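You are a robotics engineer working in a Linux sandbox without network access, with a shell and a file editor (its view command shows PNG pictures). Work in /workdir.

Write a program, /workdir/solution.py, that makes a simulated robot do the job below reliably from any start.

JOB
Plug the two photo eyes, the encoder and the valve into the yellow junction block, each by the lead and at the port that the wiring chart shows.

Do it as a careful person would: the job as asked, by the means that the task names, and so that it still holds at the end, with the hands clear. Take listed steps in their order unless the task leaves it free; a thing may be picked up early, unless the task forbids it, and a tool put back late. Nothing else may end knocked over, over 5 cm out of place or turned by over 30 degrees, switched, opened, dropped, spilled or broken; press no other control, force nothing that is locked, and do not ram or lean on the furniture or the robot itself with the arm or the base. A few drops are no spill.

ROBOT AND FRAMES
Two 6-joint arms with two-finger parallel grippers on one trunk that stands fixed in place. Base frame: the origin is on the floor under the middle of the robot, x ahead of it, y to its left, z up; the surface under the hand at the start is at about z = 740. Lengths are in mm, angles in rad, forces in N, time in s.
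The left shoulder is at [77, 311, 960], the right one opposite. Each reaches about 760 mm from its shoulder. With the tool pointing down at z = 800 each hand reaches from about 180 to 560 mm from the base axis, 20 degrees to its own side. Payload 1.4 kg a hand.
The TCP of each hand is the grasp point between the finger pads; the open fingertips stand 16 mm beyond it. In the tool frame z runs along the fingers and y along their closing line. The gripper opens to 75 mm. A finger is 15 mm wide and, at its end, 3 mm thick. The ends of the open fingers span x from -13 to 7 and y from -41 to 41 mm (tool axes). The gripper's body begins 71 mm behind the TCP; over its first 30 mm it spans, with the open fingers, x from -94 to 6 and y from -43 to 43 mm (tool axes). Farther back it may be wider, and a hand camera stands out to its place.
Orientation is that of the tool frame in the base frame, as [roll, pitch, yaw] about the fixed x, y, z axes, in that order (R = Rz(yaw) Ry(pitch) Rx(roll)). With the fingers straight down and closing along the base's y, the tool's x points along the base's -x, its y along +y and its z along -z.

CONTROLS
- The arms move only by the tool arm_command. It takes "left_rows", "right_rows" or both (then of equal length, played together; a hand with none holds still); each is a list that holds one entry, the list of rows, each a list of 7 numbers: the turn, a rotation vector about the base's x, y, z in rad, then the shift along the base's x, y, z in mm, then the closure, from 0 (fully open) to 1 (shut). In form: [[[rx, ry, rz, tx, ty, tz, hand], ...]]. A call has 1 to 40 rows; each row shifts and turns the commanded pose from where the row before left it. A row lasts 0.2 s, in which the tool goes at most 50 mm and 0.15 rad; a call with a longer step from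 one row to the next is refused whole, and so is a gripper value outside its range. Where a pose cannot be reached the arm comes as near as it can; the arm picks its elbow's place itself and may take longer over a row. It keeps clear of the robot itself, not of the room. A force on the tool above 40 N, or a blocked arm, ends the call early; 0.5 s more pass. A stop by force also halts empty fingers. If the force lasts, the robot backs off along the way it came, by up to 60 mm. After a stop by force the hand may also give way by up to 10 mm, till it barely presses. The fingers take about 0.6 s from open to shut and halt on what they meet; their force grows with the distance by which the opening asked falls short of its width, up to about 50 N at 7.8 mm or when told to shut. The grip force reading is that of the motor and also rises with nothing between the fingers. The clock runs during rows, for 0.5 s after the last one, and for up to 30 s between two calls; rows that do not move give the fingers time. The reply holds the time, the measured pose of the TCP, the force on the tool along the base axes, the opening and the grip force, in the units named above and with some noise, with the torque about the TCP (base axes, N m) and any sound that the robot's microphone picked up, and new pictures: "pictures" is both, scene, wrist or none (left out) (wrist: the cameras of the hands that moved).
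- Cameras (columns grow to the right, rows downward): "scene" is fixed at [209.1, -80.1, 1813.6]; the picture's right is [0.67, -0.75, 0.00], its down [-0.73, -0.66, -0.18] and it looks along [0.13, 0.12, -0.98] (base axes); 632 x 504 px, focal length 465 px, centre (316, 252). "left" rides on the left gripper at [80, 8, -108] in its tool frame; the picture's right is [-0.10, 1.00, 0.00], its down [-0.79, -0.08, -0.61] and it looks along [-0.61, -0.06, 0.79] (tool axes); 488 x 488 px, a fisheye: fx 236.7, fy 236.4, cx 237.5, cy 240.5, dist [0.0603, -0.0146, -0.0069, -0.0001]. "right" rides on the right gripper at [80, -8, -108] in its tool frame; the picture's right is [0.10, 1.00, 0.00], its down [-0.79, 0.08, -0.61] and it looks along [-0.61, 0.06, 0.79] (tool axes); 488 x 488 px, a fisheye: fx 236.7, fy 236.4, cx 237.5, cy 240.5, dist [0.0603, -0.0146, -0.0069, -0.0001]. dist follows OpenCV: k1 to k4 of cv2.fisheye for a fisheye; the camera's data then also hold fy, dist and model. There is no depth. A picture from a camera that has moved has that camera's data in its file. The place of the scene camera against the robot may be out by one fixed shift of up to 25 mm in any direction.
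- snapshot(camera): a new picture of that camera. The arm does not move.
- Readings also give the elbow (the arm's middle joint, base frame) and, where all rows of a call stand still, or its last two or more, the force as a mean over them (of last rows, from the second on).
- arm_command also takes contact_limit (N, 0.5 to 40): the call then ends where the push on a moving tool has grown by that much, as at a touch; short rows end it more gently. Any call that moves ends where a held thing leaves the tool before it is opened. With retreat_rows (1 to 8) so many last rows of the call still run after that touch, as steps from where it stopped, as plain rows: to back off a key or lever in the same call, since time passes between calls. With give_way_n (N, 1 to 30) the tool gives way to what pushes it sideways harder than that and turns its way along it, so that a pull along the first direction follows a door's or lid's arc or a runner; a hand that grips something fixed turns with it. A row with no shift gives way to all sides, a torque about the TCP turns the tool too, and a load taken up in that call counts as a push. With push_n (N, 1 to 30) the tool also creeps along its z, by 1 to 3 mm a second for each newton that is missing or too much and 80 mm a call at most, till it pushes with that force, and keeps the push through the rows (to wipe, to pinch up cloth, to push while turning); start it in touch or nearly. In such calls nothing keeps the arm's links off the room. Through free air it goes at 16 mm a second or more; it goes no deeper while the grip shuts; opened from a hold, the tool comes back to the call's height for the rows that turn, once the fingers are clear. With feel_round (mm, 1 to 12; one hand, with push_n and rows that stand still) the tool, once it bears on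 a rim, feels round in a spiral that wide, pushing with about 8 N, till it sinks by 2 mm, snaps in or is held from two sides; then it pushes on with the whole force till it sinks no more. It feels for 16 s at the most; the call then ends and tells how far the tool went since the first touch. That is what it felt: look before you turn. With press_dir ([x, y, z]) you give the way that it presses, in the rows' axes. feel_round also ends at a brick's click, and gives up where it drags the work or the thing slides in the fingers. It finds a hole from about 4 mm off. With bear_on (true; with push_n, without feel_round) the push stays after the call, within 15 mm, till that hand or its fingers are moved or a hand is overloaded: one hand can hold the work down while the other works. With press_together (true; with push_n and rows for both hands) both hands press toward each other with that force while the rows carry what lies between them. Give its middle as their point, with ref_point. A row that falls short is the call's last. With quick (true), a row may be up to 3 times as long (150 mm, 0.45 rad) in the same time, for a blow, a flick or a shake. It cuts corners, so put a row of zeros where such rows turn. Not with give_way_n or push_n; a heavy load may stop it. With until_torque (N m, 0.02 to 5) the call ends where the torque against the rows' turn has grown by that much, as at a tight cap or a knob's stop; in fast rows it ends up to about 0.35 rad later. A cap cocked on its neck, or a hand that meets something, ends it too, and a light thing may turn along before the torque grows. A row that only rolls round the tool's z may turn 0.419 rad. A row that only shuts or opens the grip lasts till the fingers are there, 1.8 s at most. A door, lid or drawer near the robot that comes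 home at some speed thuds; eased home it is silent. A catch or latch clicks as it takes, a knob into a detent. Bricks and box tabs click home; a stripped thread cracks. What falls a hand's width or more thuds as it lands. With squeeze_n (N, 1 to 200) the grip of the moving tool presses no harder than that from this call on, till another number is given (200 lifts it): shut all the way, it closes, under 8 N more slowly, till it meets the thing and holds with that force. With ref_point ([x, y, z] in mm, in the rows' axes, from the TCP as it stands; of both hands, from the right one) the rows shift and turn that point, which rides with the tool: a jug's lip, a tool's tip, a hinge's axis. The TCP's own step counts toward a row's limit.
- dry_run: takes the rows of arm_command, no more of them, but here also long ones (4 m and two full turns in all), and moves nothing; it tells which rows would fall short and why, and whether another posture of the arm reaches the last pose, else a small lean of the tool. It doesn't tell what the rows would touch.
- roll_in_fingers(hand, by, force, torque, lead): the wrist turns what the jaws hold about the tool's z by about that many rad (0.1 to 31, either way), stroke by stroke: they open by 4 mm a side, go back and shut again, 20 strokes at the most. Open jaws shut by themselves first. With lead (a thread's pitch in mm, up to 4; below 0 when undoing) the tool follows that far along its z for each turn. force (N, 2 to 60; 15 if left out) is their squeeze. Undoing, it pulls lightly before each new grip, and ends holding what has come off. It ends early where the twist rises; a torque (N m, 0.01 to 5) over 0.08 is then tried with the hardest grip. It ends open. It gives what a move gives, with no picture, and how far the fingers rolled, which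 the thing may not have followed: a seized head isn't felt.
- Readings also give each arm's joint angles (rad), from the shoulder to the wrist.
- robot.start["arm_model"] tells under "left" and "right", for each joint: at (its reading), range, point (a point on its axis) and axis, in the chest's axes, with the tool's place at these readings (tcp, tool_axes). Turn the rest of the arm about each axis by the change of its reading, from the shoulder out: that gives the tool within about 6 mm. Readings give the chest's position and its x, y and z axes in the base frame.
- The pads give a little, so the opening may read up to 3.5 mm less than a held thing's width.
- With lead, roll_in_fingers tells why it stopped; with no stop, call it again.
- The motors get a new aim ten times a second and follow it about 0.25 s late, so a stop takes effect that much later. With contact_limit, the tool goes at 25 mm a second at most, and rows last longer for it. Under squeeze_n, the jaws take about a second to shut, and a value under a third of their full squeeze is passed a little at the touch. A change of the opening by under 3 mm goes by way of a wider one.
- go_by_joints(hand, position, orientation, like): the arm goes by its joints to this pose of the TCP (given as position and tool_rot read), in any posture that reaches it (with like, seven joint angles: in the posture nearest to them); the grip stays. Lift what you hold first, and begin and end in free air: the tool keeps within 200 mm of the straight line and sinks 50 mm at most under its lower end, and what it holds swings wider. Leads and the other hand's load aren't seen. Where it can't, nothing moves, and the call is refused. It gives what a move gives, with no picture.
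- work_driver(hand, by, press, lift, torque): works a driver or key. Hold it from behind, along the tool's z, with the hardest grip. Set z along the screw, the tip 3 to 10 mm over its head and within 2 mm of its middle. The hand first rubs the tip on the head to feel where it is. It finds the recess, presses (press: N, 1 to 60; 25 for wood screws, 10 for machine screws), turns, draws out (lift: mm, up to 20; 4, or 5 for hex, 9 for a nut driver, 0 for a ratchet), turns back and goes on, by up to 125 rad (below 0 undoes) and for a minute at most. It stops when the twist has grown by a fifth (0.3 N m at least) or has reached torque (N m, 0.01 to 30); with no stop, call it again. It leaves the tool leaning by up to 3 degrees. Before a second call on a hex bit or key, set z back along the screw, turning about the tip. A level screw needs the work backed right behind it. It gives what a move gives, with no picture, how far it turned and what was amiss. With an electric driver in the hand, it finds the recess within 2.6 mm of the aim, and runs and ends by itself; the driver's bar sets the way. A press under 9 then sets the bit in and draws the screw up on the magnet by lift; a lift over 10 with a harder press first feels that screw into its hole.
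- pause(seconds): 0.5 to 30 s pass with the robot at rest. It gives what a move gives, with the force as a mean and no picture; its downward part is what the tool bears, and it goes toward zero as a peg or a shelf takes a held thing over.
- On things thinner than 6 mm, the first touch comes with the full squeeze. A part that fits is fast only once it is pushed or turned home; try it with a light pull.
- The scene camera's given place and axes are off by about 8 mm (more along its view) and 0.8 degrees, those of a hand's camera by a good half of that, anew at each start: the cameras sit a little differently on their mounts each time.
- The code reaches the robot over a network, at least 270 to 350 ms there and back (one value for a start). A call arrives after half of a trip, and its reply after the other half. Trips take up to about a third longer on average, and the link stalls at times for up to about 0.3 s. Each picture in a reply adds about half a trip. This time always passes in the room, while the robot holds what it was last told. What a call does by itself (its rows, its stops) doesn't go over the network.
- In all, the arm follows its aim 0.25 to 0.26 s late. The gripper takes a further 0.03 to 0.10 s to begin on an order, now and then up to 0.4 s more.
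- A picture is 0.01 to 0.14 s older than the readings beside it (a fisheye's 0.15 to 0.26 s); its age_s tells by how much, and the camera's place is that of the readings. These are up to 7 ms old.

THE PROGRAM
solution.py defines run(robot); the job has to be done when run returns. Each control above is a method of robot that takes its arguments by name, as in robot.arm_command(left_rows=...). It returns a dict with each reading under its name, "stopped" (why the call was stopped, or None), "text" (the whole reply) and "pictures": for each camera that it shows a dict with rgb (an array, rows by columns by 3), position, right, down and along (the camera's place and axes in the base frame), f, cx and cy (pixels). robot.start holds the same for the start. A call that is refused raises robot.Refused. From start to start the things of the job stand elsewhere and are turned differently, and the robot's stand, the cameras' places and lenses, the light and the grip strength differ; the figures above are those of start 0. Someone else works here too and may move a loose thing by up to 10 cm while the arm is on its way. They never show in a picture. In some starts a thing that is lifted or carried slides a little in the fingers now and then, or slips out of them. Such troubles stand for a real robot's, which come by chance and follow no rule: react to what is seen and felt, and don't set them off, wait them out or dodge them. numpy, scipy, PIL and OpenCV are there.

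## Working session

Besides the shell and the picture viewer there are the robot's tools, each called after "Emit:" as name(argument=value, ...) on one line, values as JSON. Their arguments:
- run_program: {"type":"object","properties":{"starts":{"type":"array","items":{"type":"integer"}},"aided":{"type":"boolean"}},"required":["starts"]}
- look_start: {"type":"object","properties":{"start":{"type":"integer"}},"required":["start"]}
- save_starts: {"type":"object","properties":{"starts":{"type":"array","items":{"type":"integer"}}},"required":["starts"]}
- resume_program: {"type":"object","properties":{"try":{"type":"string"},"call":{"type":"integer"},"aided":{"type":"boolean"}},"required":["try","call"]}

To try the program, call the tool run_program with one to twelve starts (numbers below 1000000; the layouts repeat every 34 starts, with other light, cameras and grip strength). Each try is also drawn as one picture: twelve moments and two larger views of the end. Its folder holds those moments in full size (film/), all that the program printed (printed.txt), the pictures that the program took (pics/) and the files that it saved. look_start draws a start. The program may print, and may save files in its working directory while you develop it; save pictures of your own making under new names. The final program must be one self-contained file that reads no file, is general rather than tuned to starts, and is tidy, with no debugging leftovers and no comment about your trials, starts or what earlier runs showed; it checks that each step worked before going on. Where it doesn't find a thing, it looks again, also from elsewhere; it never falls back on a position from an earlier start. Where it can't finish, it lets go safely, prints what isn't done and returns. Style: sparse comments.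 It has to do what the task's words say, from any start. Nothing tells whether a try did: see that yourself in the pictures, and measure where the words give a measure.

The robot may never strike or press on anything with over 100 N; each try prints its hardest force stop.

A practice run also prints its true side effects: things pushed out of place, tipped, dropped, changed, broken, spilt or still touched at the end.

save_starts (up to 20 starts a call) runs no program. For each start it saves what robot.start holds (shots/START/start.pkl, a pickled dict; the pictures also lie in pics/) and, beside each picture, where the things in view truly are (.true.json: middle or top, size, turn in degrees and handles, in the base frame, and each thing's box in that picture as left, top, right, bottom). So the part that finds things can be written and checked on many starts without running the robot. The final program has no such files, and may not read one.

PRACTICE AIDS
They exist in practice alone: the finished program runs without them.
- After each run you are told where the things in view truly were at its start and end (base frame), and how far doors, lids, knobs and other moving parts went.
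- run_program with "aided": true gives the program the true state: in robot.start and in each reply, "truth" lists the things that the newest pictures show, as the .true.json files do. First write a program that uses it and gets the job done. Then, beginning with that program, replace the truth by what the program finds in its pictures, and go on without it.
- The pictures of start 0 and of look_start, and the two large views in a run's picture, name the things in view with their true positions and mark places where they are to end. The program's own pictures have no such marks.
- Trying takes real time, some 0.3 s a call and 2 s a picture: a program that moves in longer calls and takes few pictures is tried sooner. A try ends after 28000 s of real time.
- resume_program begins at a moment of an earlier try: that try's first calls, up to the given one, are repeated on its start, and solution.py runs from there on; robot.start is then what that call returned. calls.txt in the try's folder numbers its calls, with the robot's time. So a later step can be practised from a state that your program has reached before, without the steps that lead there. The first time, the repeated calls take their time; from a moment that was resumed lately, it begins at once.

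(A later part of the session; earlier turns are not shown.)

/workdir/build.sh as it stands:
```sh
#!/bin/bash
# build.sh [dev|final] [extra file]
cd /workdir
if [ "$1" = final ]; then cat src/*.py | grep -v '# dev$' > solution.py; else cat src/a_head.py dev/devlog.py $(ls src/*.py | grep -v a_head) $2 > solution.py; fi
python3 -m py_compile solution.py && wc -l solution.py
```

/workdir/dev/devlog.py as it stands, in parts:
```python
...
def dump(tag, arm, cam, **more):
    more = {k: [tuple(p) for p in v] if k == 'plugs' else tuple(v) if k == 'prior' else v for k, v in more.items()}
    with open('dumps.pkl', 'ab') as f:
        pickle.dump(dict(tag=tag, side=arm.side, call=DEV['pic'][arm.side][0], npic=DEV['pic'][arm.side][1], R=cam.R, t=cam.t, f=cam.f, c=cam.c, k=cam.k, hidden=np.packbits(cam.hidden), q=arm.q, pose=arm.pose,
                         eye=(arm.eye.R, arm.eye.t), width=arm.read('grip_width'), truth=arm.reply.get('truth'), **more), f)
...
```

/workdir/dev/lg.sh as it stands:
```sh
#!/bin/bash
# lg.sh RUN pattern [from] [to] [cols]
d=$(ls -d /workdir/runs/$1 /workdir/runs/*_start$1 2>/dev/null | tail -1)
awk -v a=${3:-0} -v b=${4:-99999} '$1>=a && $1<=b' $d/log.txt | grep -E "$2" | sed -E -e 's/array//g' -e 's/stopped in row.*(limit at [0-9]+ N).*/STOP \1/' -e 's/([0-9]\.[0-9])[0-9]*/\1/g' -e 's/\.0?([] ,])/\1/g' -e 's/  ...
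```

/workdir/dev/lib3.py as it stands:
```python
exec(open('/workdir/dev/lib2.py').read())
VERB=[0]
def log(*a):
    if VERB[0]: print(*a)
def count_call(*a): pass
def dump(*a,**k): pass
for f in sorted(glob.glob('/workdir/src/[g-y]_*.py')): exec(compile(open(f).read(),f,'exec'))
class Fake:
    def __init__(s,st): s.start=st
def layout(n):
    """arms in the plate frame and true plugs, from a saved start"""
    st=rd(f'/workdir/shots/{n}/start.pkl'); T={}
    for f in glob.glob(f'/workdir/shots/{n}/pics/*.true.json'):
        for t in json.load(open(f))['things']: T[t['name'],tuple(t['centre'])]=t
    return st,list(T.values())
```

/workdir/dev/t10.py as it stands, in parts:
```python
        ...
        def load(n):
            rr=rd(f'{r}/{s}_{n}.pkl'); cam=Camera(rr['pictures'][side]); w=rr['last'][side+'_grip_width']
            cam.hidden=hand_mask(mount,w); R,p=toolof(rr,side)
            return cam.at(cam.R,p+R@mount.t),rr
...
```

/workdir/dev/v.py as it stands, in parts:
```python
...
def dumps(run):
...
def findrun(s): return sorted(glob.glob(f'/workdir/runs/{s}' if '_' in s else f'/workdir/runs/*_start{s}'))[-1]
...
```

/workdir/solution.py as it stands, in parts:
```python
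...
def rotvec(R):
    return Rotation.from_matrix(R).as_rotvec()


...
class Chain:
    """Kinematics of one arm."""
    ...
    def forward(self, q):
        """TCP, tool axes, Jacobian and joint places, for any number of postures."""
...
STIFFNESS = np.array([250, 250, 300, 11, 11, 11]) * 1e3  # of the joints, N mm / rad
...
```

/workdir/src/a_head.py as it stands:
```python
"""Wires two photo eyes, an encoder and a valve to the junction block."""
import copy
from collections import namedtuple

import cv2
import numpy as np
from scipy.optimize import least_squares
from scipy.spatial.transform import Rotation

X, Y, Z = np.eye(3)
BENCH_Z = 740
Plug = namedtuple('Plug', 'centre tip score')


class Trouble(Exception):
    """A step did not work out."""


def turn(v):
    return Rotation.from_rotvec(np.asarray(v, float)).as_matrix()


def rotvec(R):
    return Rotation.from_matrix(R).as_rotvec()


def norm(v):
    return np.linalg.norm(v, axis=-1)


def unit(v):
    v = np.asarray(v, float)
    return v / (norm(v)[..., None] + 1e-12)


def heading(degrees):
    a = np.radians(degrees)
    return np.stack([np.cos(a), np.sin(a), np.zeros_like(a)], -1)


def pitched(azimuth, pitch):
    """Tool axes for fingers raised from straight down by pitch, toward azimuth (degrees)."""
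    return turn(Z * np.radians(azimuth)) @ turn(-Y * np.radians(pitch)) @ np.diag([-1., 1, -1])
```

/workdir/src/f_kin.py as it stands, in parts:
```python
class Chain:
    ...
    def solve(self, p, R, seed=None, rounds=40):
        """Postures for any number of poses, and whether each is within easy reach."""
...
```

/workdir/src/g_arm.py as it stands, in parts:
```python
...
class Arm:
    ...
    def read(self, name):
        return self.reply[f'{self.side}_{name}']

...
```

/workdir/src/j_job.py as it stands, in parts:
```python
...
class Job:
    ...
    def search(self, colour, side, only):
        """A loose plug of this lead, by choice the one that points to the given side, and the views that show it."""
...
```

```bash
cd /workdir && cp solution.py dev/sol016.py && python3 - <<'E'
import pickle
s=pickle.load(open('/workdir/shots/12/start.pkl','rb'))
open('/workdir/dev/x_dry.py','w').write('MODEL=%r\n' % s['arm_model'] + '''
def run(robot):
    st = dict(robot.start); st['arm_model'] = MODEL
    print([k for k in st])
    ch = Chain(st, 'left')
    q = np.array(st['left_joint angles'])[ch.real]
    p0, R0, J, _ = ch.forward(q)
    print(q, p0, st['left_position'])
    last = ch.forward(q + (-6 * Z) @ J[:3] / STIFFNESS)[:2]
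    rows = []
    for f in (8, 10, 14, 18, 22):
        qq = q + (-f * Z) @ J[:3] / STIFFNESS
        p, R = ch.forward(qq)[:2]
        print(f, qq, p)
        rows.append([*rotvec(R @ last[1].T), *(p - last[0]), 1.]); last = p, R
    r = robot.dry_run(left_rows=[[list(map(float, x)) for x in rows]])
    print({k: v for k, v in r.items()})
    r = robot.arm_command(left_rows=[[list(map(float, rows[0]))]])
    print(r['text'])
''')
E
./build.sh dev dev/x_dry.py
```

```text
1238 solution.py
```

Emit:
resume_program(try="runs/016_start46", call=55)

```text
start 46: the program ran to its end; ended at 128 s after 2 calls; force stops 0; side effects: test green lead a is still touched; picture: runs/017_start46/film.png
truly, at the start (base frame, mm): orange lead middle [508.0, 46.0, 743.0]; orange plug middle [486.0, 305.0, 747.0], turned -176.0 degrees; orange plug middle [529.0, -213.0, 747.0], turned 5.0 degrees; green lead middle [438.0, -57.0, 743.0]; green plug middle [437.0, 202.0, 747.0], turned 180.0 degrees; green plug middle [440.0, -317.0, 747.0], turned 180.0 degrees; purple lead middle [604.0, -55.0, 744.0]; purple plug middle [566.0, 200.0, 746.0], turned 6.0 degrees; purple plug middle [633.0, -311.0, 746.0], turned 176.0 degrees; black lead middle [499.0, -123.0, 743.0]; black plug middle [472.0, 135.0, 747.0], turned -175.0 degrees; black plug middle [527.0, -382.0, 747.0], turned -174.0 degrees
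truly, at the end (base frame, mm): orange lead middle [508.0, 46.0, 743.0]; orange plug middle [486.0, 305.0, 747.0], turned -176.0 degrees; orange plug middle [529.0, -213.0, 747.0], turned 5.0 degrees; green lead middle [427.0, 12.0, 799.0]; green plug middle [350.0, 150.0, 812.0], turned 5.0 degrees; green plug middle [436.0, -211.0, 747.0], turned 9.0 degrees; purple lead middle [604.0, -55.0, 744.0]; purple plug middle [566.0, 200.0, 746.0], turned 6.0 degrees; purple plug middle [633.0, -311.0, 746.0], turned 176.0 degrees; black lead middle [499.0, -123.0, 743.0]; black plug middle [472.0, 135.0, 747.0], turned -174.0 degrees; black plug middle [527.0, -382.0, 747.0], turned -174.0 degrees; wiring chart middle [725.0, 21.0, 873.0], turned -97.0 degrees
['stopped', 'text', 'time_s', 'left_position', 'left_tool_rot', 'left_force', 'left_mean force', 'left_wrist_torque', 'left_grip_width', 'left_gripper_force', 'left_joint angles', 'left_elbow', 'right_position', 'right_tool_rot', 'right_force', 'right_mean force', 'right_wrist_torque', 'right_grip_width', 'right_gripper_force', 'right_joint angles', 'right_elbow', "left joints allow a turn about the tool's z of", 'chest position', 'chest axes', 'pictures', 'arm_model']
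[ 0.81  0.12  2.71 -0.41  2.29  0.74] [334.83 137.49 823.84] [334.8, 137.2, 824.0]
8 [ 0.81  0.13  2.71 -0.33  2.24  0.74] [316.9  146.43 806.44]
10 [ 0.81  0.13  2.71 -0.3   2.23  0.74] [312.17 148.89 802.39]
14 [ 0.81  0.14  2.72 -0.26  2.21  0.74] [302.44 154.03 794.71]
18 [ 0.81  0.14  2.72 -0.21  2.18  0.74] [292.36 159.48 787.59]
22 [ 0.81  0.14  2.72 -0.17  2.16  0.74] [281.97 165.2  781.07]
{'stopped': None, 'text': "left hand would fall short: row 1, 2, 3, 4, 5 (row 1: the arm would meet the robot's body; short by 7.0 mm and 0.035 rad; no clear posture reaches the last pose from here; it does with the tool turned by [-0.052, 0.524, 0.035] rad about the base axes)", 'left hand would fall short': "row 1, 2, 3, 4, 5 (row 1: the arm would meet the robot's body; short by 7.0 mm and 0.035 rad; no clear posture reaches the last pose from here; it does with the tool turned by [-0.052, 0.524, 0.035] rad about the base axes)", 'pictures': {}}
time_s: 127.5
left_position: [334.8, 137.2, 824.0]
left_tool_rot: [-2.976, 0.967, -2.835]
left_force: [-1.4, 1.4, 7.9]
left_wrist_torque: [0.06, 0.01, 0.0]
left_grip_width: 12.8
left_gripper_force: 51.1
left_joint angles: [0.81, 0.119, 0.0, 2.705, -0.415, 2.288, 0.744]
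left_elbow: [94.8, 261.7, 1223.6]
left hand out of reach, approached as far as the arm can: row 1 (row 1: the arm would meet the robot's body; short by 7.0 mm and 0.035 rad)
right_position: [261.5, -461.6, 974.3]
right_tool_rot: [3.138, -0.002, 3.14]
right_force: [-0.1, -0.2, 1.0]
right_wrist_torque: [-0.05, 0.01, -0.03]
right_grip_width: 10.2
right_gripper_force: 0.1
right_joint angles: [-0.583, 0.086, 0.0, 1.759, 1.3, 1.571, -0.581]
right_elbow: [95.7, -323.4, 1222.4]
left joints allow a turn about the tool's z of: [2.443, -1.222]
chest position: [-0.0, 0.1, 960.0]
chest axes: [[1.0, 0.0, 0.0001], [0.0, 1.0, 0.0], [-0.0001, 0.0, 1.0]]
```

```bash
cd /workdir && python3 - <<'E'
import pickle
s=pickle.load(open('/workdir/shots/12/start.pkl','rb'))
open('/workdir/dev/x_dry.py','w').write('MODEL=%r\n' % s['arm_model'] + '''
import re
def run(robot):
    st = dict(robot.start); st['arm_model'] = MODEL
    ch = Chain(st, 'left')
    q0 = np.array(st['left_joint angles'])[ch.real]
    rng = np.random.default_rng(0)
    out = []
    while len(out) < 420:
        R = pitched(rng.uniform(-80, 80), rng.uniform(-10, 75)) @ turn(Z * rng.normal() * .3)
        p = np.array([rng.uniform(180, 430), rng.uniform(-150, 300), rng.uniform(750, 950)])
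        q, ok = ch.solve(p, R)
        if not ok: continue
        j = ch.forward(q)[3]
        if min(norm(j[3:, :2]).min(), norm(p[:2])) > 230: continue
        path = q0 + np.linspace(0, 1, 41)[:, None] ** .6 * (q - q0)
        P, Rs = ch.forward(path)[:2]
        rows = np.c_[rotvec(Rs[1:] @ Rs[:-1].swapaxes(1, 2)), np.diff(P, axis=0), np.ones(40)]
        r = robot.dry_run(left_rows=[rows.tolist()])
        out.append((path, r['text']))
    pickle.dump((out, {k: v for k, v in st.items() if k != 'pictures'}), open('dry.pkl', 'wb'))
''')
E
./build.sh dev dev/x_dry.py; grep -n "^1[4-8] " runs/016_start46/log.txt | cut -c1-100
```

```text
1240 solution.py
11:16 52   reg 0.74 [-2.79 -0.36 -0.49] [ 0.16 -0.41 -0.09]
12:16 52 search green left (array([ 97.72, 254.18,   7.24]), array([-0.02,  1.  ,  0.  ]), 0.77) (ar
13:18 60   reg 0.60 [ 0.29  0.43 -2.51] [-0.4  -0.06  0.26]
14:18 60 hover (array([ 95.84, 253.9 ,   7.49]), array([-0.01,  1.  ,  0.  ]), 0.87)
```

Emit:
resume_program(try="runs/016_start46", call=3)

```text
start 46: the program ran to its end; ended at 213 s after 420 calls; force stops 0; side effects: none; picture: runs/018_start46/film.png
truly, at the start (base frame, mm): orange lead middle [508.0, 46.0, 743.0]; orange plug middle [486.0, 305.0, 747.0], turned -176.0 degrees; orange plug middle [529.0, -213.0, 747.0], turned 5.0 degrees; green lead middle [438.0, -57.0, 743.0]; green plug middle [437.0, 202.0, 747.0], turned 180.0 degrees; green plug middle [440.0, -317.0, 747.0], turned 180.0 degrees; purple lead middle [604.0, -55.0, 744.0]; purple plug middle [566.0, 200.0, 746.0], turned 6.0 degrees; purple plug middle [633.0, -311.0, 746.0], turned 176.0 degrees; black lead middle [499.0, -123.0, 743.0]; black plug middle [472.0, 135.0, 747.0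], turned -175.0 degrees; black plug middle [527.0, -382.0, 747.0], turned -174.0 degrees
truly, at the end (base frame, mm): orange lead middle [508.0, 46.0, 743.0]; orange plug middle [486.0, 305.0, 747.0], turned -176.0 degrees; orange plug middle [529.0, -213.0, 747.0], turned 5.0 degrees; green lead middle [438.0, -57.0, 743.0]; green plug middle [437.0, 202.0, 747.0], turned 180.0 degrees; green plug middle [440.0, -317.0, 747.0], turned 180.0 degrees; purple lead middle [604.0, -55.0, 744.0]; purple plug middle [566.0, 200.0, 746.0], turned 6.0 degrees; purple plug middle [633.0, -311.0, 746.0], turned 176.0 degrees; black lead middle [499.0, -123.0, 743.0]; black plug middle [472.0, 135.0, 747.0], turned -175.0 degrees; black plug middle [527.0, -382.0, 747.0], turned -174.0 degrees; wiring chart middle [725.0, 21.0, 873.0], turned -97.0 degrees
```

```bash
cd /workdir && cat > dev/t21.py <<'E'
exec(open('/workdir/dev/lib3.py').read())
import re, collections
out,st=pickle.load(open('/workdir/runs/018_start46/dry.pkl','rb'))
ch=Chain(st,'left')
why=collections.Counter(); Q=[];Y_=[]
for path,t in out:
    m=re.search(r'\(row (\d+): ([^;]*);',t)
    if m:
        why[m.group(2)]+=1; k=int(m.group(1))
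        if 'body' in m.group(2): Q.append(path[k]);Y_.append(1)
        for i in range(max(0,k-6),k): Q.append(path[i]);Y_.append(0)
    else:
        why[t[:40]]+=1
        for i in (30,35,40): Q.append(path[i]);Y_.append(0)
print(why)
Q=np.array(Q);Y_=np.array(Y_)
p,R,J,j=ch.forward(Q)
np.set_printoptions(precision=2,suppress=True,linewidth=200)
for i in np.flatnonzero(Y_)[:25]: print(Q[i], j[i,2].round(), j[i,3].round(), j[i,4].round(), j[i,5].round(), p[i].round())
pickle.dump((Q,Y_),open('/tmp/qy.pkl','wb'))
E
OMP_NUM_THREADS=1 python3 dev/t21.py
```

```text
Counter({'every row is in reach': 287, "the arm would meet the robot's body": 133})
[ 1.2   0.24  2.8  -0.6   2.55  0.52] [  90.  223. 1216.] [121. 144. 979.] [149.  71. 948.] [170.  98. 908.] [271. 105. 813.]
[ 1.05  0.44  2.36 -0.19  1.93  0.18] [ 126.  184. 1199.] [194.  65. 987.] [229.   3. 943.] [231.  24. 895.] [277.  21. 764.]
[0.89 0.37 2.29 0.25 1.7  0.27] [ 132.  211. 1207.] [ 238.   82. 1018.] [273.  39. 955.] [257.  65. 912.] [255.  78. 774.]
[ 1.22 -0.1   2.61  0.42  2.31  1.17] [  58.  305. 1223.] [ 125.  125. 1060.] [144.  74. 995.] [154. 114. 961.] [212. 126. 836.]
[ 1.11 -0.52  2.46  1.    2.43  0.75] [  11.  399. 1190.] [ 122.  175. 1155.] [ 146.  128. 1090.] [ 155.  170. 1060.] [221. 215. 947.]
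[ 1.25  0.54  2.16 -0.41  1.91  0.05] [ 109.  151. 1186.] [159.   1. 989.] [185. -77. 970.] [196. -72. 919.] [ 256. -119.  803.]
[1.4  0.59 1.67 0.63 2.55 1.  ] [  89.  136. 1179.] [ 128.  -88. 1069.] [ 138. -143. 1007.] [ 161. -105.  978.] [248. -91. 872.]
[ 1.    0.25  2.36  0.45  1.54 -0.18] [ 106.  229. 1216.] [ 201.   80. 1036.] [225.  42. 966.] [205.  72. 927.] [192. 101. 793.]
[1.   0.4  2.12 0.63 2.36 0.94] [ 126.  196. 1203.] [ 229.   35. 1039.] [250.   2. 965.] [250.  49. 940.] [293. 108. 823.]
[ 1.14 -0.22  2.69  0.78  2.35  1.63] [  45.  334. 1218.] [ 127.  153. 1063.] [140. 125. 985.] [145. 174. 964.] [196. 210. 841.]
[1.12 0.65 1.69 0.9  2.35 1.07] [ 138.  138. 1170.] [ 233.  -58. 1041.] [247. -87. 964.] [251. -38. 943.] [294.  20. 825.]
[1.24 0.73 1.63 0.9  2.24 0.83] [ 124.  115. 1157.] [ 194.  -89. 1025.] [ 204. -118.  947.] [211. -70. 924.] [249. -11. 806.]
[ 1.09 -0.03  2.53  0.85  2.18  1.52] [  66.  289. 1224.] [ 156.  117. 1063.] [167.  96. 983.] [164. 145. 962.] [185. 189. 833.]
[1.1  0.09 2.54 0.06 1.94 0.18] [  80.  261. 1223.] [ 159.  109. 1038.] [190.  49. 988.] [191.  74. 941.] [234.  79. 810.]
[ 1.28  0.76  1.76  0.23  1.91 -0.02] [ 117.  107. 1152.] [172. -78. 990.] [ 190. -140.  937.] [ 195. -115.  891.] [ 239. -110.  760.]
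[0.96 0.38 2.28 0.56 1.83 1.37] [ 127.  204. 1205.] [ 222.   67. 1016.] [241.  39. 940.] [225.  79. 909.] [207.  90. 772.]
[ 1.2   0.56  2.21 -0.59  1.94  0.25] [ 118.  151. 1184.] [171.  16. 978.] [201. -62. 968.] [215. -61. 917.] [ 279. -121.  810.]
[1.04 0.44 2.1  0.35 1.92 0.66] [ 127.  187. 1199.] [ 223.   25. 1032.] [252. -24. 970.] [247.   8. 928.] [263.  19. 791.]
[1.24 0.13 2.43 0.86 2.31 0.98] [  78.  249. 1222.] [ 138.   74. 1050.] [144.  58. 968.] [151. 109. 954.] [190. 183. 844.]
[1.11 0.57 2.02 0.14 1.82 0.25] [ 133.  154. 1182.] [ 213.   -5. 1004.] [243. -64. 951.] [240. -40. 904.] [265. -42. 768.]
[1.12 0.39 2.11 0.09 1.85 0.55] [ 112.  192. 1204.] [ 197.   16. 1045.] [ 229.  -49. 1003.] [231. -31. 953.] [259. -59. 821.]
[ 1.31  0.62  2.08 -0.41  2.36  0.04] [ 105.  133. 1175.] [146. -20. 978.] [168. -99. 959.] [190. -85. 913.] [ 289. -101.  818.]
[1.1  0.52 1.89 0.32 2.12 0.64] [ 129.  165. 1189.] [ 224.  -20. 1046.] [254. -78. 994.] [259. -48. 950.] [307. -42. 821.]
[1.23 0.53 1.85 0.64 2.66 0.79] [ 111.  155. 1187.] [ 181.  -45. 1051.] [197. -91. 982.] [214. -45. 961.] [303.   8. 870.]
[1.02 0.24 2.33 0.08 1.87 0.49] [ 104.  230. 1216.] [ 200.   74. 1043.] [236.  15. 996.] [235.  37. 948.] [266.  24. 813.]
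```

```bash
cd /workdir && cat >> dev/t21.py <<'E'
from scipy.optimize import minimize
cam=p+R@np.array([80,0,-108.])
pts=[j[:,2],j[:,3],j[:,4],j[:,5],cam,p+R@np.array([-44,0,-100.]),p]
def gap(x):
    g=[]
    for k,P in enumerate(pts):
        d=norm(np.maximum(np.abs(P[:,:2])-[0,abs(x[0])],0)*[1,1])
        g.append(d-x[1+k]-x[8]*(P[:,2]-950)/10)
    return np.array(g)
def loss(x):
    g=gap(x).min(0); s=np.where(Y_==1,-1,1); w=np.where(Y_==1,4,1)
    return (w*np.logaddexp(0,-s*g/4)).sum()
best=None
rng=np.random.default_rng(0)
for t in range(12):
    r=minimize(loss,np.r_[rng.uniform(0,80),rng.uniform(100,170,7),0],method='Powell')
    if best is None or r.fun<best.fun: best=r
print(best.fun,best.x); G=gap(best.x); g=G.min(0)
print(np.bincount(G.argmin(0)[Y_==1],minlength=7), np.percentile(g[Y_==1],[0,10,50,90,100]), np.percentile(g[Y_==0],[0,1,5,50]))
for i in np.flatnonzero(Y_)[:30]: print(cam[i].round(), j[i,3].round(), G[:,i].round())
E
OMP_NUM_THREADS=1 python3 dev/t21.py | tail -32
```

```text
2080.5041406892556 [ 180.74  196.43  147.01 -220.83   79.34   48.12  102.9   143.09   -3.55]
[110  10   0   0   4   0   9] [-40.43 -12.39   4.79  21.82  50.15] [-44.37 -24.61 -12.44  13.34]
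[141. 131. 789.] [121. 144. 979.] [ -2. -16. 370.  76.  36.  76.  79.]
[175.  97. 808.] [194.  65. 987.] [ 18.  60. 447. 132.  77. 116.  68.]
[165. 132. 858.] [ 238.   82. 1018.] [ 31. 115. 495. 164.  84. 138.  49.]
[ 80. 116. 860.] [ 125.  125. 1060.] [ 38.  17. 381.  79.  -0.  69.  28.]
[ 88. 219. 965.] [ 122.  175. 1155.] [107.  48. 417. 115.  53. 107.  80.]
[178. -10. 810.] [159.   1. 989.] [ -3.  26. 413. 105.  80.  92.  61.]
[115. -71. 866.] [ 128.  -88. 1069.] [-26.  23. 379.  92.  37.  88.  77.]
[159. 184. 893.] [ 201.   80. 1036.] [ 14.  84. 452. 118.  91.  84.  -7.]
[165.  82. 853.] [ 229.   35. 1039.] [ 21. 114. 476. 167.  82. 155. 105.]
[ 78. 148. 861.] [ 127.  153. 1063.] [ 58.  20. 373.  71.  -2.  58.  16.]
[166.  -3. 856.] [ 233.  -58. 1041.] [ 20. 118. 472. 169.  84. 156. 107.]
[126.  -2. 860.] [ 194.  -89. 1025.] [  1.  73. 423. 122.  46. 107.  55.]
[ 74. 126. 876.] [ 156.  117. 1063.] [ 28.  49. 399.  89.   0.  70.   1.]
[136. 154. 862.] [ 159.  109. 1038.] [ 14.  43. 424. 109.  56.  92.  41.]
[175. -11. 823.] [172. -78. 990.] [ -8.  39. 407.  95.  82.  75.  29.]
[117.  38. 857.] [ 222.   67. 1016.] [ 23.  99. 459. 131.  36. 102.   1.]
[181. -29. 800.] [171.  16. 978.] [  5.  34. 428. 124.  79. 113.  86.]
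[150.  47. 858.] [ 223.   25. 1032.] [ 19. 105. 480. 160.  69. 139.  64.]
[ 65. 175. 890.] [ 138.   74. 1050.] [  3.  26. 371.  73.  -5.  60.  10.]
[174.  37. 829.] [ 213.   -5. 1004.] [ 19.  85. 464. 145.  83. 123.  57.]
[150.   7. 864.] [ 197.   16. 1045.] [  7.  84. 469. 153.  71. 134.  70.]
[185. -17. 807.] [146. -20. 978.] [-11.   9. 392.  97.  86.  94.  99.]
[182. -10. 858.] [ 224.  -20. 1046.] [ 18. 111. 490. 180. 101. 166. 118.]
[169.  21. 863.] [ 181.  -45. 1051.] [ -1.  70. 429. 138.  90. 136. 131.]
[153.  78. 862.] [ 200.   74. 1043.] [ 13.  86. 473. 155.  73. 137.  74.]
[125.  38. 860.] [ 206.  -18. 1030.] [ 12.  87. 445. 133.  45. 114.  44.]
[178.   9. 822.] [ 193.   -8. 1004.] [ 10.  65. 449. 135.  84. 118.  67.]
[106.  76. 862.] [ 143.    2. 1055.] [-14.  34. 377.  91.  27.  86.  66.]
[200.  34. 726.] [171.  48. 904.] [ 17.   7. 403. 103.  72.  98.  92.]
[184.  96. 855.] [ 213.   52. 1042.] [ 15.  99. 477. 170. 102. 162. 133.]
```

```bash
cd /workdir && cat > dev/t22.py <<'E'
exec(open('/workdir/dev/lib3.py').read())
out,st=pickle.load(open('/workdir/runs/018_start46/dry.pkl','rb'))
ch=Chain(st,'left'); Q,Y_=pickle.load(open('/tmp/qy.pkl','rb'))
p,R,J,j=ch.forward(Q)
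np.set_printoptions(precision=1,suppress=True,linewidth=200)
from scipy.optimize import minimize, differential_evolution
def boxd(P,x,y,z):
    d=np.stack([P[:,0]-x,np.abs(P[:,1])-y,P[:,2]-z],1)
    return norm(np.maximum(d,0))+np.minimum(d.max(1),0)
def gap(x):
    c=p+R@x[0:3]
    return np.array([boxd(c,x[3],x[4],x[5])-x[6], boxd(j[:,3],x[7],x[8],2000)-x[9], boxd(c,x[7],x[8],2000)-x[10], boxd(p,x[3],x[4],x[5])-x[11], boxd(j[:,5],x[7],x[8],2000)-x[12]])
def loss(x):
    g=gap(x).min(0); s=np.where(Y_==1,-1,1); w=np.where(Y_==1,3,1)
    return (w*np.minimum(np.logaddexp(0,-s*g/3),6)).sum()
r=differential_evolution(loss,[(40,140),(-30,30),(-160,-60),(50,200),(50,250),(700,900),(10,80),(-20,120),(0,150),(0,150),(0,150),(0,80),(0,150)],seed=0,maxiter=250,popsize=12,tol=1e-4)
print(r.fun,r.x); G=gap(r.x); g=G.min(0)
print(np.bincount(G.argmin(0)[Y_==1],minlength=5), np.percentile(g[Y_==1],[0,10,50,90,100]), np.percentile(g[Y_==0],[0,1,5,50]))
c=p+R@r.x[:3]
for i in np.flatnonzero((Y_==1)&(g>6))[:30]: print(c[i].round(), j[i,3].round(), p[i].round(), G[:,i].round(),Q[i])
E
OMP_NUM_THREADS=1 python3 dev/t22.py | tail -32
```

```text
579.1509411890331 [  85.3    6.8 -117.5  160.4  216.5  852.2   17.3  -18.6   61.2    2.9   20.1   25.6   19.1]
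[121   0   0  12   0] [-46.1  -7.1  -2.4   2.3 101. ] [-44.4 -14.9  -0.   22.9]
[ 78. 225. 970.] [ 122.  175. 1155.] [221. 215. 947.] [101. 179. 170.  87. 186.] [ 1.1 -0.5  2.5  1.   2.4  0.7]
[194.  45. 729.] [171.  48. 904.] [311. -42. 737.] [ 17. 186. 193. 125. 221.] [ 1.2  0.8  2.3 -0.9  2.2  0.1]
[238.  35. 761.] [163.  43. 924.] [ 241. -110.  750.] [ 60. 178. 236.  55. 194.] [ 1.2  0.7  2.3 -0.8  1.5 -0.5]
[202. -55. 719.] [175. -19. 895.] [ 327. -121.  753.] [ 25. 191. 201. 141. 228.] [ 1.2  0.9  2.  -0.8  2.4  0.3]
[217. 238. 878.] [ 182.  133. 1021.] [206. 134. 777.] [ 49. 210. 274.  20. 199.] [ 0.9  0.1  2.6  0.2  1.5 -0.8]
[118. 263. 988.] [ 121.  210. 1155.] [239. 192. 951.] [126. 201. 223. 101. 199.] [ 1.  -0.7  2.5  0.7  2.1  0. ]
[145.  78. 888.] [ 146.   22. 1056.] [195. -44. 827.] [ 18. 162. 145.   9. 167.] [ 1.3  0.3  2.2  0.1  1.7 -0. ]
[186. 120. 844.] [ 133.  116. 1015.] [203. -23. 826.] [  8. 159. 192.  17. 163.] [ 1.2  0.1  2.6 -0.5  1.6 -0.3]
[208. -21. 879.] [ 193. -131. 1018.] [ 205. -122.  774.] [ 37. 220. 206.  19. 214.] [ 1.3  0.9  1.4  0.7  1.6 -0.3]
[135.  40. 892.] [ 189.  -38. 1044.] [195. -56. 800.] [ 22. 205. 134.   9. 200.] [1.2 0.5 1.9 0.5 1.6 0.3]
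```

```bash
cd /workdir && dev/lg.sh 016_start63 'near|down|shut|text|###|plan|hover' 0 350 120 | grep -v "^[0-9]* T"
```

```text
18 hover [97.3 289.7 7.5] [-0 1  0] 0.8 [104  188.2 7.3] [0.6 0.7 0] 0.4
20 near [97.1 289.2 7.5] [-0 1 0] 0.9 [22.5 1.6 -34.5]
22 near [97 288.1 7.5] [-0 1 0] 0.9 [8.8 -0.4 -11.3]
24 near [97.2 287.3 7.5] [-0 1 0] 0.9 [6.4 0.6 -7.8]
26 down [0.8 2.3 -1.7] 1.8 [-4.3 1.2 1.6]
28 shut [0.4 -0.8 -0] 0.2 [0.3 0.6 -0] 12 [-3.8 0.1 4.9]
50 ### green far eye in
53 plan 46.3 right [100 1 10 12.5] [140 -162 -60 20]
55 hover [106.6 -158.2 7.2] [0 -1  -0] 0.8 [110 -41.9 7.2] [-0.9 -0.4 -0] 0.3
57 near [105.9 -155.3 7.2] [0.1 -0.9 0] 0.8 [11.6 -0.9 -40.3]
59 near [105.8 -155.4 7.2] [0.1 -0.9 0] 0.8 [2.7 -1.7 -15.7]
61 near [105.6 -156 7.2] [0 -1 0] 0.8 [0.4 0.5 -9.3]
63 down [0.3 0.1 -0.4] 0.5 [-3.7 -2.2 5.1]
65 shut [0.7 4.1 0.2] -0 [-0.7 0.3 0.4] 12.1 [-2.8 -1.8 9.1]
75 near [148.8 -171.2 7] [0.4 -0.9 0] 0.8 [-9.5 -1.6 -10.3]
76 down [-6.5 5 -6.2] 1.5 [-16.1 4.4 27.5]
78 ### green A the right arm stopped: STOP limit at 40 N
82 plan 26.8 right [57 1 25 26.8] None
84 hover [149.8 -179.8 7.5] [0.3 -0.9 0] 0.8 [115 -100.7 7.8] [0.8 -0.4 -0] 0.4
86 near [149.4 -181.6 7.5] [0.3 -0.9 0] 0.9 [20.4 0 -33.3]
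88 near [149.5 -182 7.5] [0.3 -0.9 -0] 0.9 [7.1 -1 -10.6]
90 near [149.1 -182.2 7.5] [0.3 -0.9 -0] 0.9 [5.2 -1.5 -8.6]
92 down [1.7 -2.2 -2.5] 3.1 [-6.1 -1.4 5.3]
94 shut [0.3 -0.8 -1] 1 [-0.2 0.3 -0.4] 12.6 [-2.9 1 6.1]
130 ### green A in
132 plan 33 right [100 1 20 22.5] [115 -411.2 -90 10]
134 hover [157.7 -359.1 7.2] [-0.2 -0.9 0] 0.8
136 near [158.4 -356 7.2] [-0.2 -0.9 -0] 0.8 [11.4 1.8 -38.7]
138 near [158.7 -355.7 7.2] [-0.2 -0.9 -0] 0.8 [4 -1 -13.6]
140 near [158.6 -355.8 7.2] [-0.2 -0.9 0] 0.8 [1.4 -2 -10.1]
142 down [-0.7 -1.2 -0.7] 0.5 [-4 0.4 1.9]
144 shut [-0.2 1.7 0.9] -0.9 [-0.1 0.7 0.1] 11.8 [-0.6 0.6 7.5]
154 near [117.5 -419 7] [-0 -1 -0] 0.9 [-3.4 -0.8 -5.6]
155 down [0.8 -1.8 -2.3] 2.4 [2.6 6.3 6.9]
157 shut [-0.7 -0.5 -0.7] 0.2 [0.3 0.4 -0.3] 12.8 [0.7 4.9 11]
192 ### purple encoder in
195 plan 145.1 left [115 -1 55 151.6] [115 -0.5 45 -20]
197 hover [252.6  63.9 7.8] [0.3  0.9 0] 0.9 [221.7 7.6 7.3] [-0.2 0.9 0] 0.4
197 plan 101 left [100 1 -45 112.5] [140 113.9 60 -20]
199 hover [252.7 61.5 7] [0.3 0.9 -0] 0.8
201 near [251.1 56.9 7] [0.3 0.9 -0] 0.8 [13.9 1.1 -39.9]
203 near [251.2 56.2 7] [0.3 0.9 -0] 0.9 [2.5 0.8 -13.9]
205 near [251.5 57 7] [0.3 0.9 -0] 0.9 [1.7 0.8 -10.8]
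207 down [1.6 19.4 -5.3] 5.5 [-10 2.7 17.2]
209 shut [3.1 3 4.3] -3.5 [-1.4 0.7 0.5] 10.6 [-8.8 3.3 9.3]
211 ### purple F the left arm stopped: STOP limit at 40 N
215 plan 135.9 left [115 -1 50 132.7] [115 -2 45 -20]
217 hover [255.6 61.1 7.9] [0.3 0.9 -0] 0.9 [222.6 -6.2 7.2] [-0.1 0.9 0] 0.4
217 plan 112.8 left [100 1 -50 127.5] [140 111.1 60 -20]
219 hover [256.6 60.1  7.2] [0.3 0.9 -0] 0.8 [215.8 -42 7] [-0.6 -0.7 0] 0.3
221 near [255 57.4 7.2] [0.3 0.9 -0] 0.9 [9.8 3.2 -40.4]
223 near [255 56 7.2] [0.3 0.9 -0] 0.9 [3.5 0.7 -13.6]
225 near [255 56.2 7.2] [0.3 0.9 -0] 0.9 [2.5 1.9 -10.2]
227 down [1.1 4.3 -0.3] 0.5 [-4.1 2.2 5.4]
229 shut [0.5 -5 2.4] -2.3 [0.8 -0.1 -0.1] 0 [1 0.2 4.3]
231 ### purple F the fingers missed the purple plug
235 plan inf None None None
235 ### purple F the plug is out of reach
237 plan inf None None None
237 ### purple F the plug is out of reach
242 plan 121 left [100 1 -55 147.5] [140 110.9 60 -20]
245 hover [269.7 56.8 7.7] [0.4 0.8 -0] 0.8 [216.3 -44.4 6.9] [-0.6 -0.7 -0] 0.4
247 near [268.6 55.7 7.7] [0.4 0.8 -0] 0.9 [10.6 1.6 -38.7]
249 near [266.3 52.2 7.7] [0.4 0.8 -0] 0.9 [9.1 1.1 -14.4]
251 near [266.2 51.9 7.7] [0.4 0.8 -0] 0.9 [5.8 1.8 -12]
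253 down [0 3.4 0] -0 [-8.8 3.1 6]
255 shut [-0.4 -5.6 3.1] -3.1 [0.9 -0.1 -0] 0 [0.5 0.1 5.5]
257 ### purple F the fingers missed the purple plug
262 plan 45.9 right [100 1 30 47.5] [115 -379.5 -90 10]
264 hover [214.2 -277  7.1] [0 -1  0] 0.7
266 near [215.2 -271.9 7.1] [0 -1 0] 0.7 [13.3 1.6 -42.2]
268 near [215.6 -271.9 7.1] [0 -1 0] 0.8 [1.3 1.1 -12.6]
270 near [215.8 -271.6 7.1] [0 -1 0] 0.8 [2.1 -1.5 -10]
272 down [0.1 -2.6 -2.2] 2.2 [1.3 0.5 5.1]
274 shut [0.2 0 -0] 0.1 [-0.2 0.6 0.3] 11.7 [-1.1 -0.4 6.8]
284 near [117.1 -387.7 7] [-0 -1 -0] 0.9 [-2.1 -0.8 -5.1]
285 down [-0.4 -0.8 -1.6] 1.1 [1.9 9.8 11.2]
287 shut [-1.5 1.1 -0.1] -0.7 [0.5 1.7 -0.9] 12.1 [-2.8 7.8 15.2]
321 ### orange C in
324 plan 37.3 left [115 1 -25 29] [95 288.1 90 -10]
326 hover [202.9  184.8 7] [-0 1  0] 0.7
328 near [202.7 180.2 7] [-0.1 0.9 -0] 0.7 [7.4 -0.3 -41.8]
330 near [202.6 177.8 7] [-0.1 0.9 -0] 0.8 [3.2 0.2 -14.1]
332 near [202.8 177.9 7] [-0.1 0.9 -0] 0.8 [1 1.1 -10.4]
334 down [-0.4 2.3 -0.7] 0.7 [-4 0.9 1.1]
336 shut [1.2 0.5 1.2] -1.1 [0.1 0.4 -0.4] 11.6 [0.4 -0.2 5.6]
346 near [93.6 302 7] [-0.1 0.9 0] 0.9 [-3.2 1.3 -7]
347 down [-1 5.7 -9.9] 7.6 [-1.3 -8.1 24.3]
348 ### orange near eye the left arm stopped: STOP limit at 40 N
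```

```bash
cd /workdir && OMP_NUM_THREADS=1 python3 dev/v.py 016_start63 3 1 53:- 67:- 75:near 195:- 205:near 346:near; dev/lg.sh 016_start63 'T ' 49 345 160 | grep -E "search" 
```

```text
53 search green right [105.4 -162 7.3] [0.1 -1  0] 0.7 T [15 186 68] 1 [100 -179 8] 90
82 search green right [148.2 -180.6 7.4] [0.3 -0.9 -0] 0.6 T [15 186 68] 1 [141 -199 7] 90
132 search purple right [156.7 -361.2 7.4] [-0.2 -0.9 0] 0.6 [264.2 143.4 7.1] [0.1  0.9 -0] 0.5 T [267 122 9] 90 [145 -378 9] 90
195 search purple left [251.4 49.4 7.1] [0.4 -0.9 0] 0.5 T [252 47 10] 90 [14 -212 88] 2
215 search purple left [256.2 48  7.1] [0.2 -0.9 -0] 0.5 [133.7 -423.4 7.4] [-1  -0 -0] 0.4 T [258 46 10] 90 [14 -211 88] 1
235 search purple left [266 43 6.9] [0.4 -0.9 0] 0.5 T [271 42 10] 90 [14 -211 88] 1
237 search purple left [267.1 43.3 6.8] [0.3 -0.9 0] 0.5 [135.7 -429.9  7.7] [-0.9 -0.1 -0] 0.3 T [271 42 10] 90 [14 -211 88] 1
239 search purple left [267.8 41 7] [0.4 -0.9  -0] 0.4 T [271 42 10] 90 [14 -211 88] 1
242 search purple right [268.5 60.9 7.3] [0.3  0.9 -0] 0.5 T [271 42 10] 90 [14 -211 88] 1
262 search orange right [213  -279.5 7.2] [-0 -1 -0] 0.5 [201.4 240.3 7.2] [-0 1  0] 0.4 T [208 222 10] 90 [206 -295 10] 90
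324 search orange left [203.6 188.1 7] [-0 1  0] 0.6 [202 -151.4 7.1] [0.4 -0.9  0] 0.4 [84.2 -45.6  6.8] [1  0 -0] 0.3 T [206 172 10] 90 [10 8 59] 1
```

View /workdir/view/a.png

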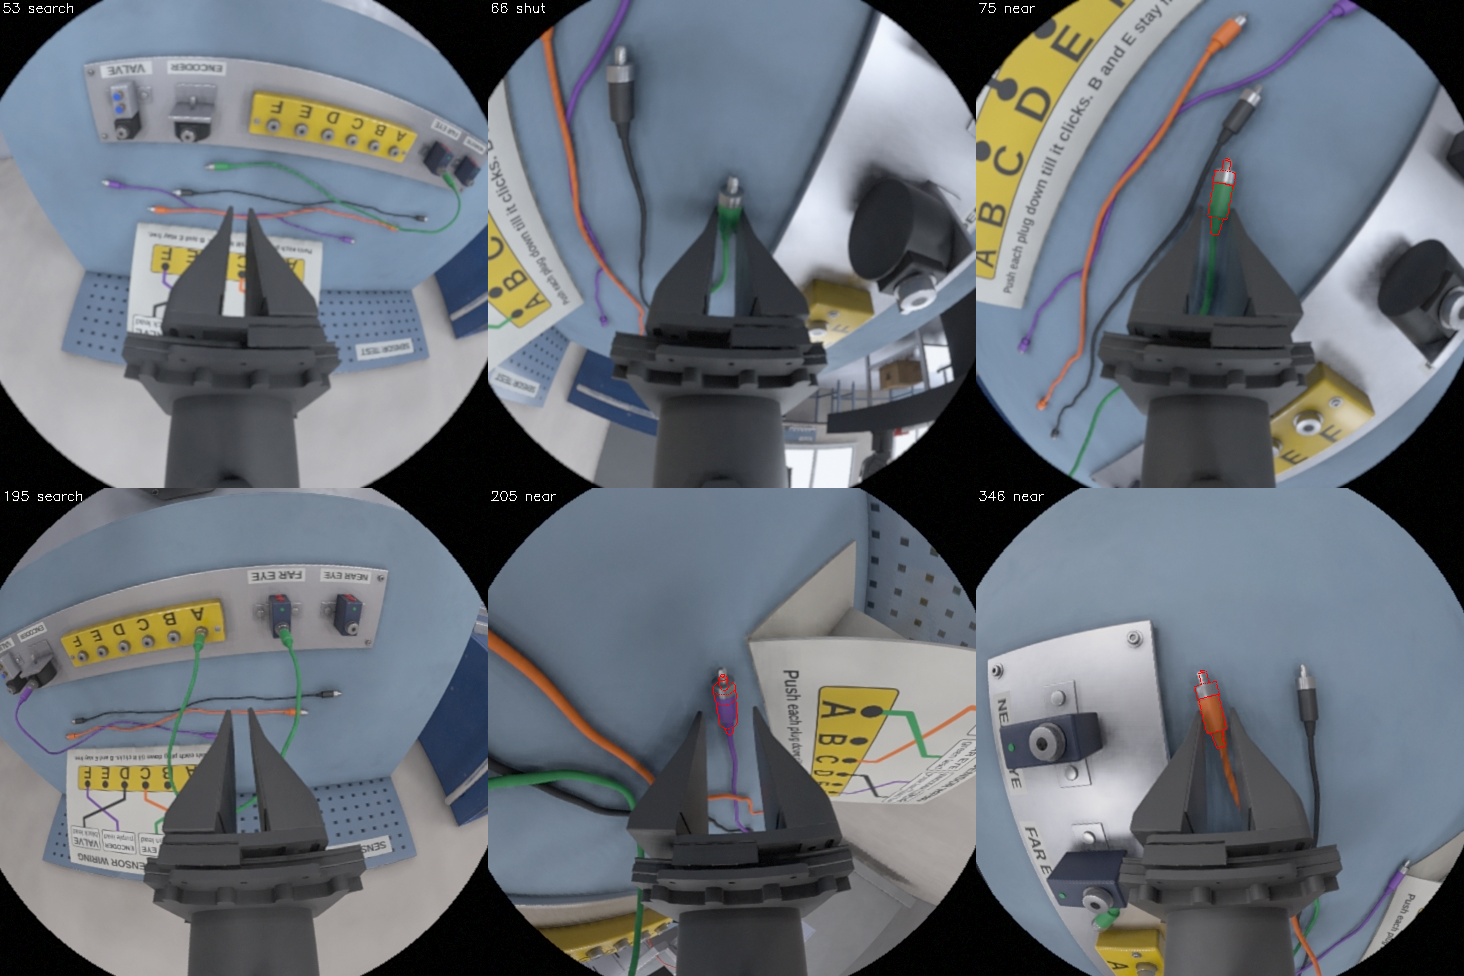

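View /workdir/runs/016_start63/film.png

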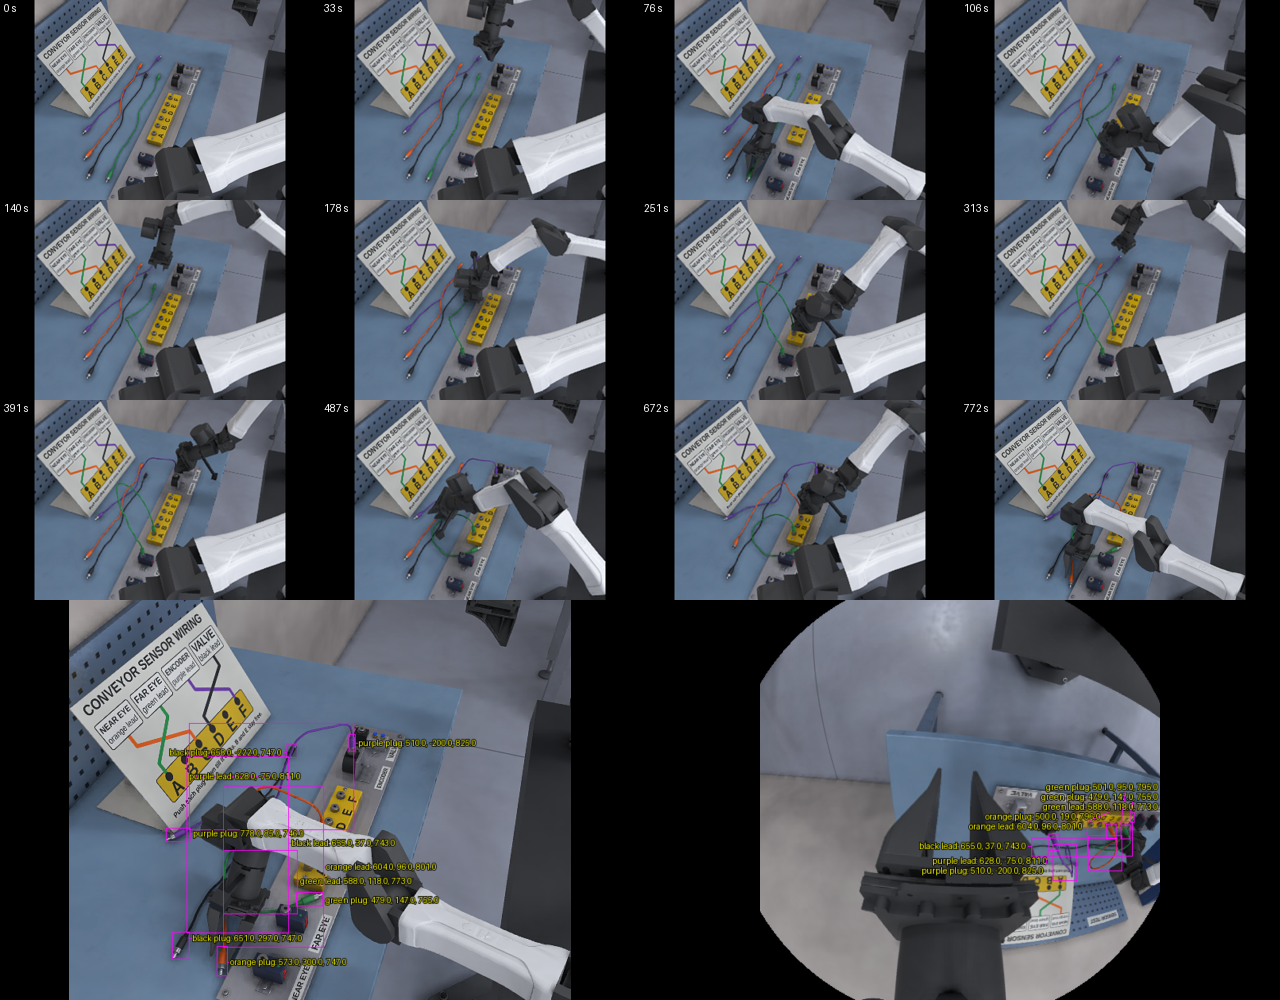

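```bash
cd /workdir && OMP_NUM_THREADS=1 python3 dev/v.py 016_start63 3 1 262:- 324:- 326:- 332:- 337:- 340:-; python3 - <<'E'
import sys
sys.argv=['x']
exec(open('/workdir/dev/v.py').read())
run=findrun('016_start63'); D=dumps(run); last=None
for d in D:
    if d['call']>230 and d['truth']:
        g=[(t['centre'],t['tilt']) for t in d['truth'] if t['name']=='green plug']
        if g!=last and g: print(d['call'],d['side'],g); last=g
E
```

```text
235 left [([477.0, 146.0, 755.0], 90), ([501.0, 94.0, 795.0], 3)]
247 left [([477.0, 146.0, 755.0], 90), ([501.0, 94.0, 795.0], 2)]
256 left [([477.0, 146.0, 755.0], 90), ([501.0, 95.0, 795.0], 2)]
346 left [([479.0, 147.0, 755.0], 89), ([501.0, 95.0, 795.0], 2)]
```

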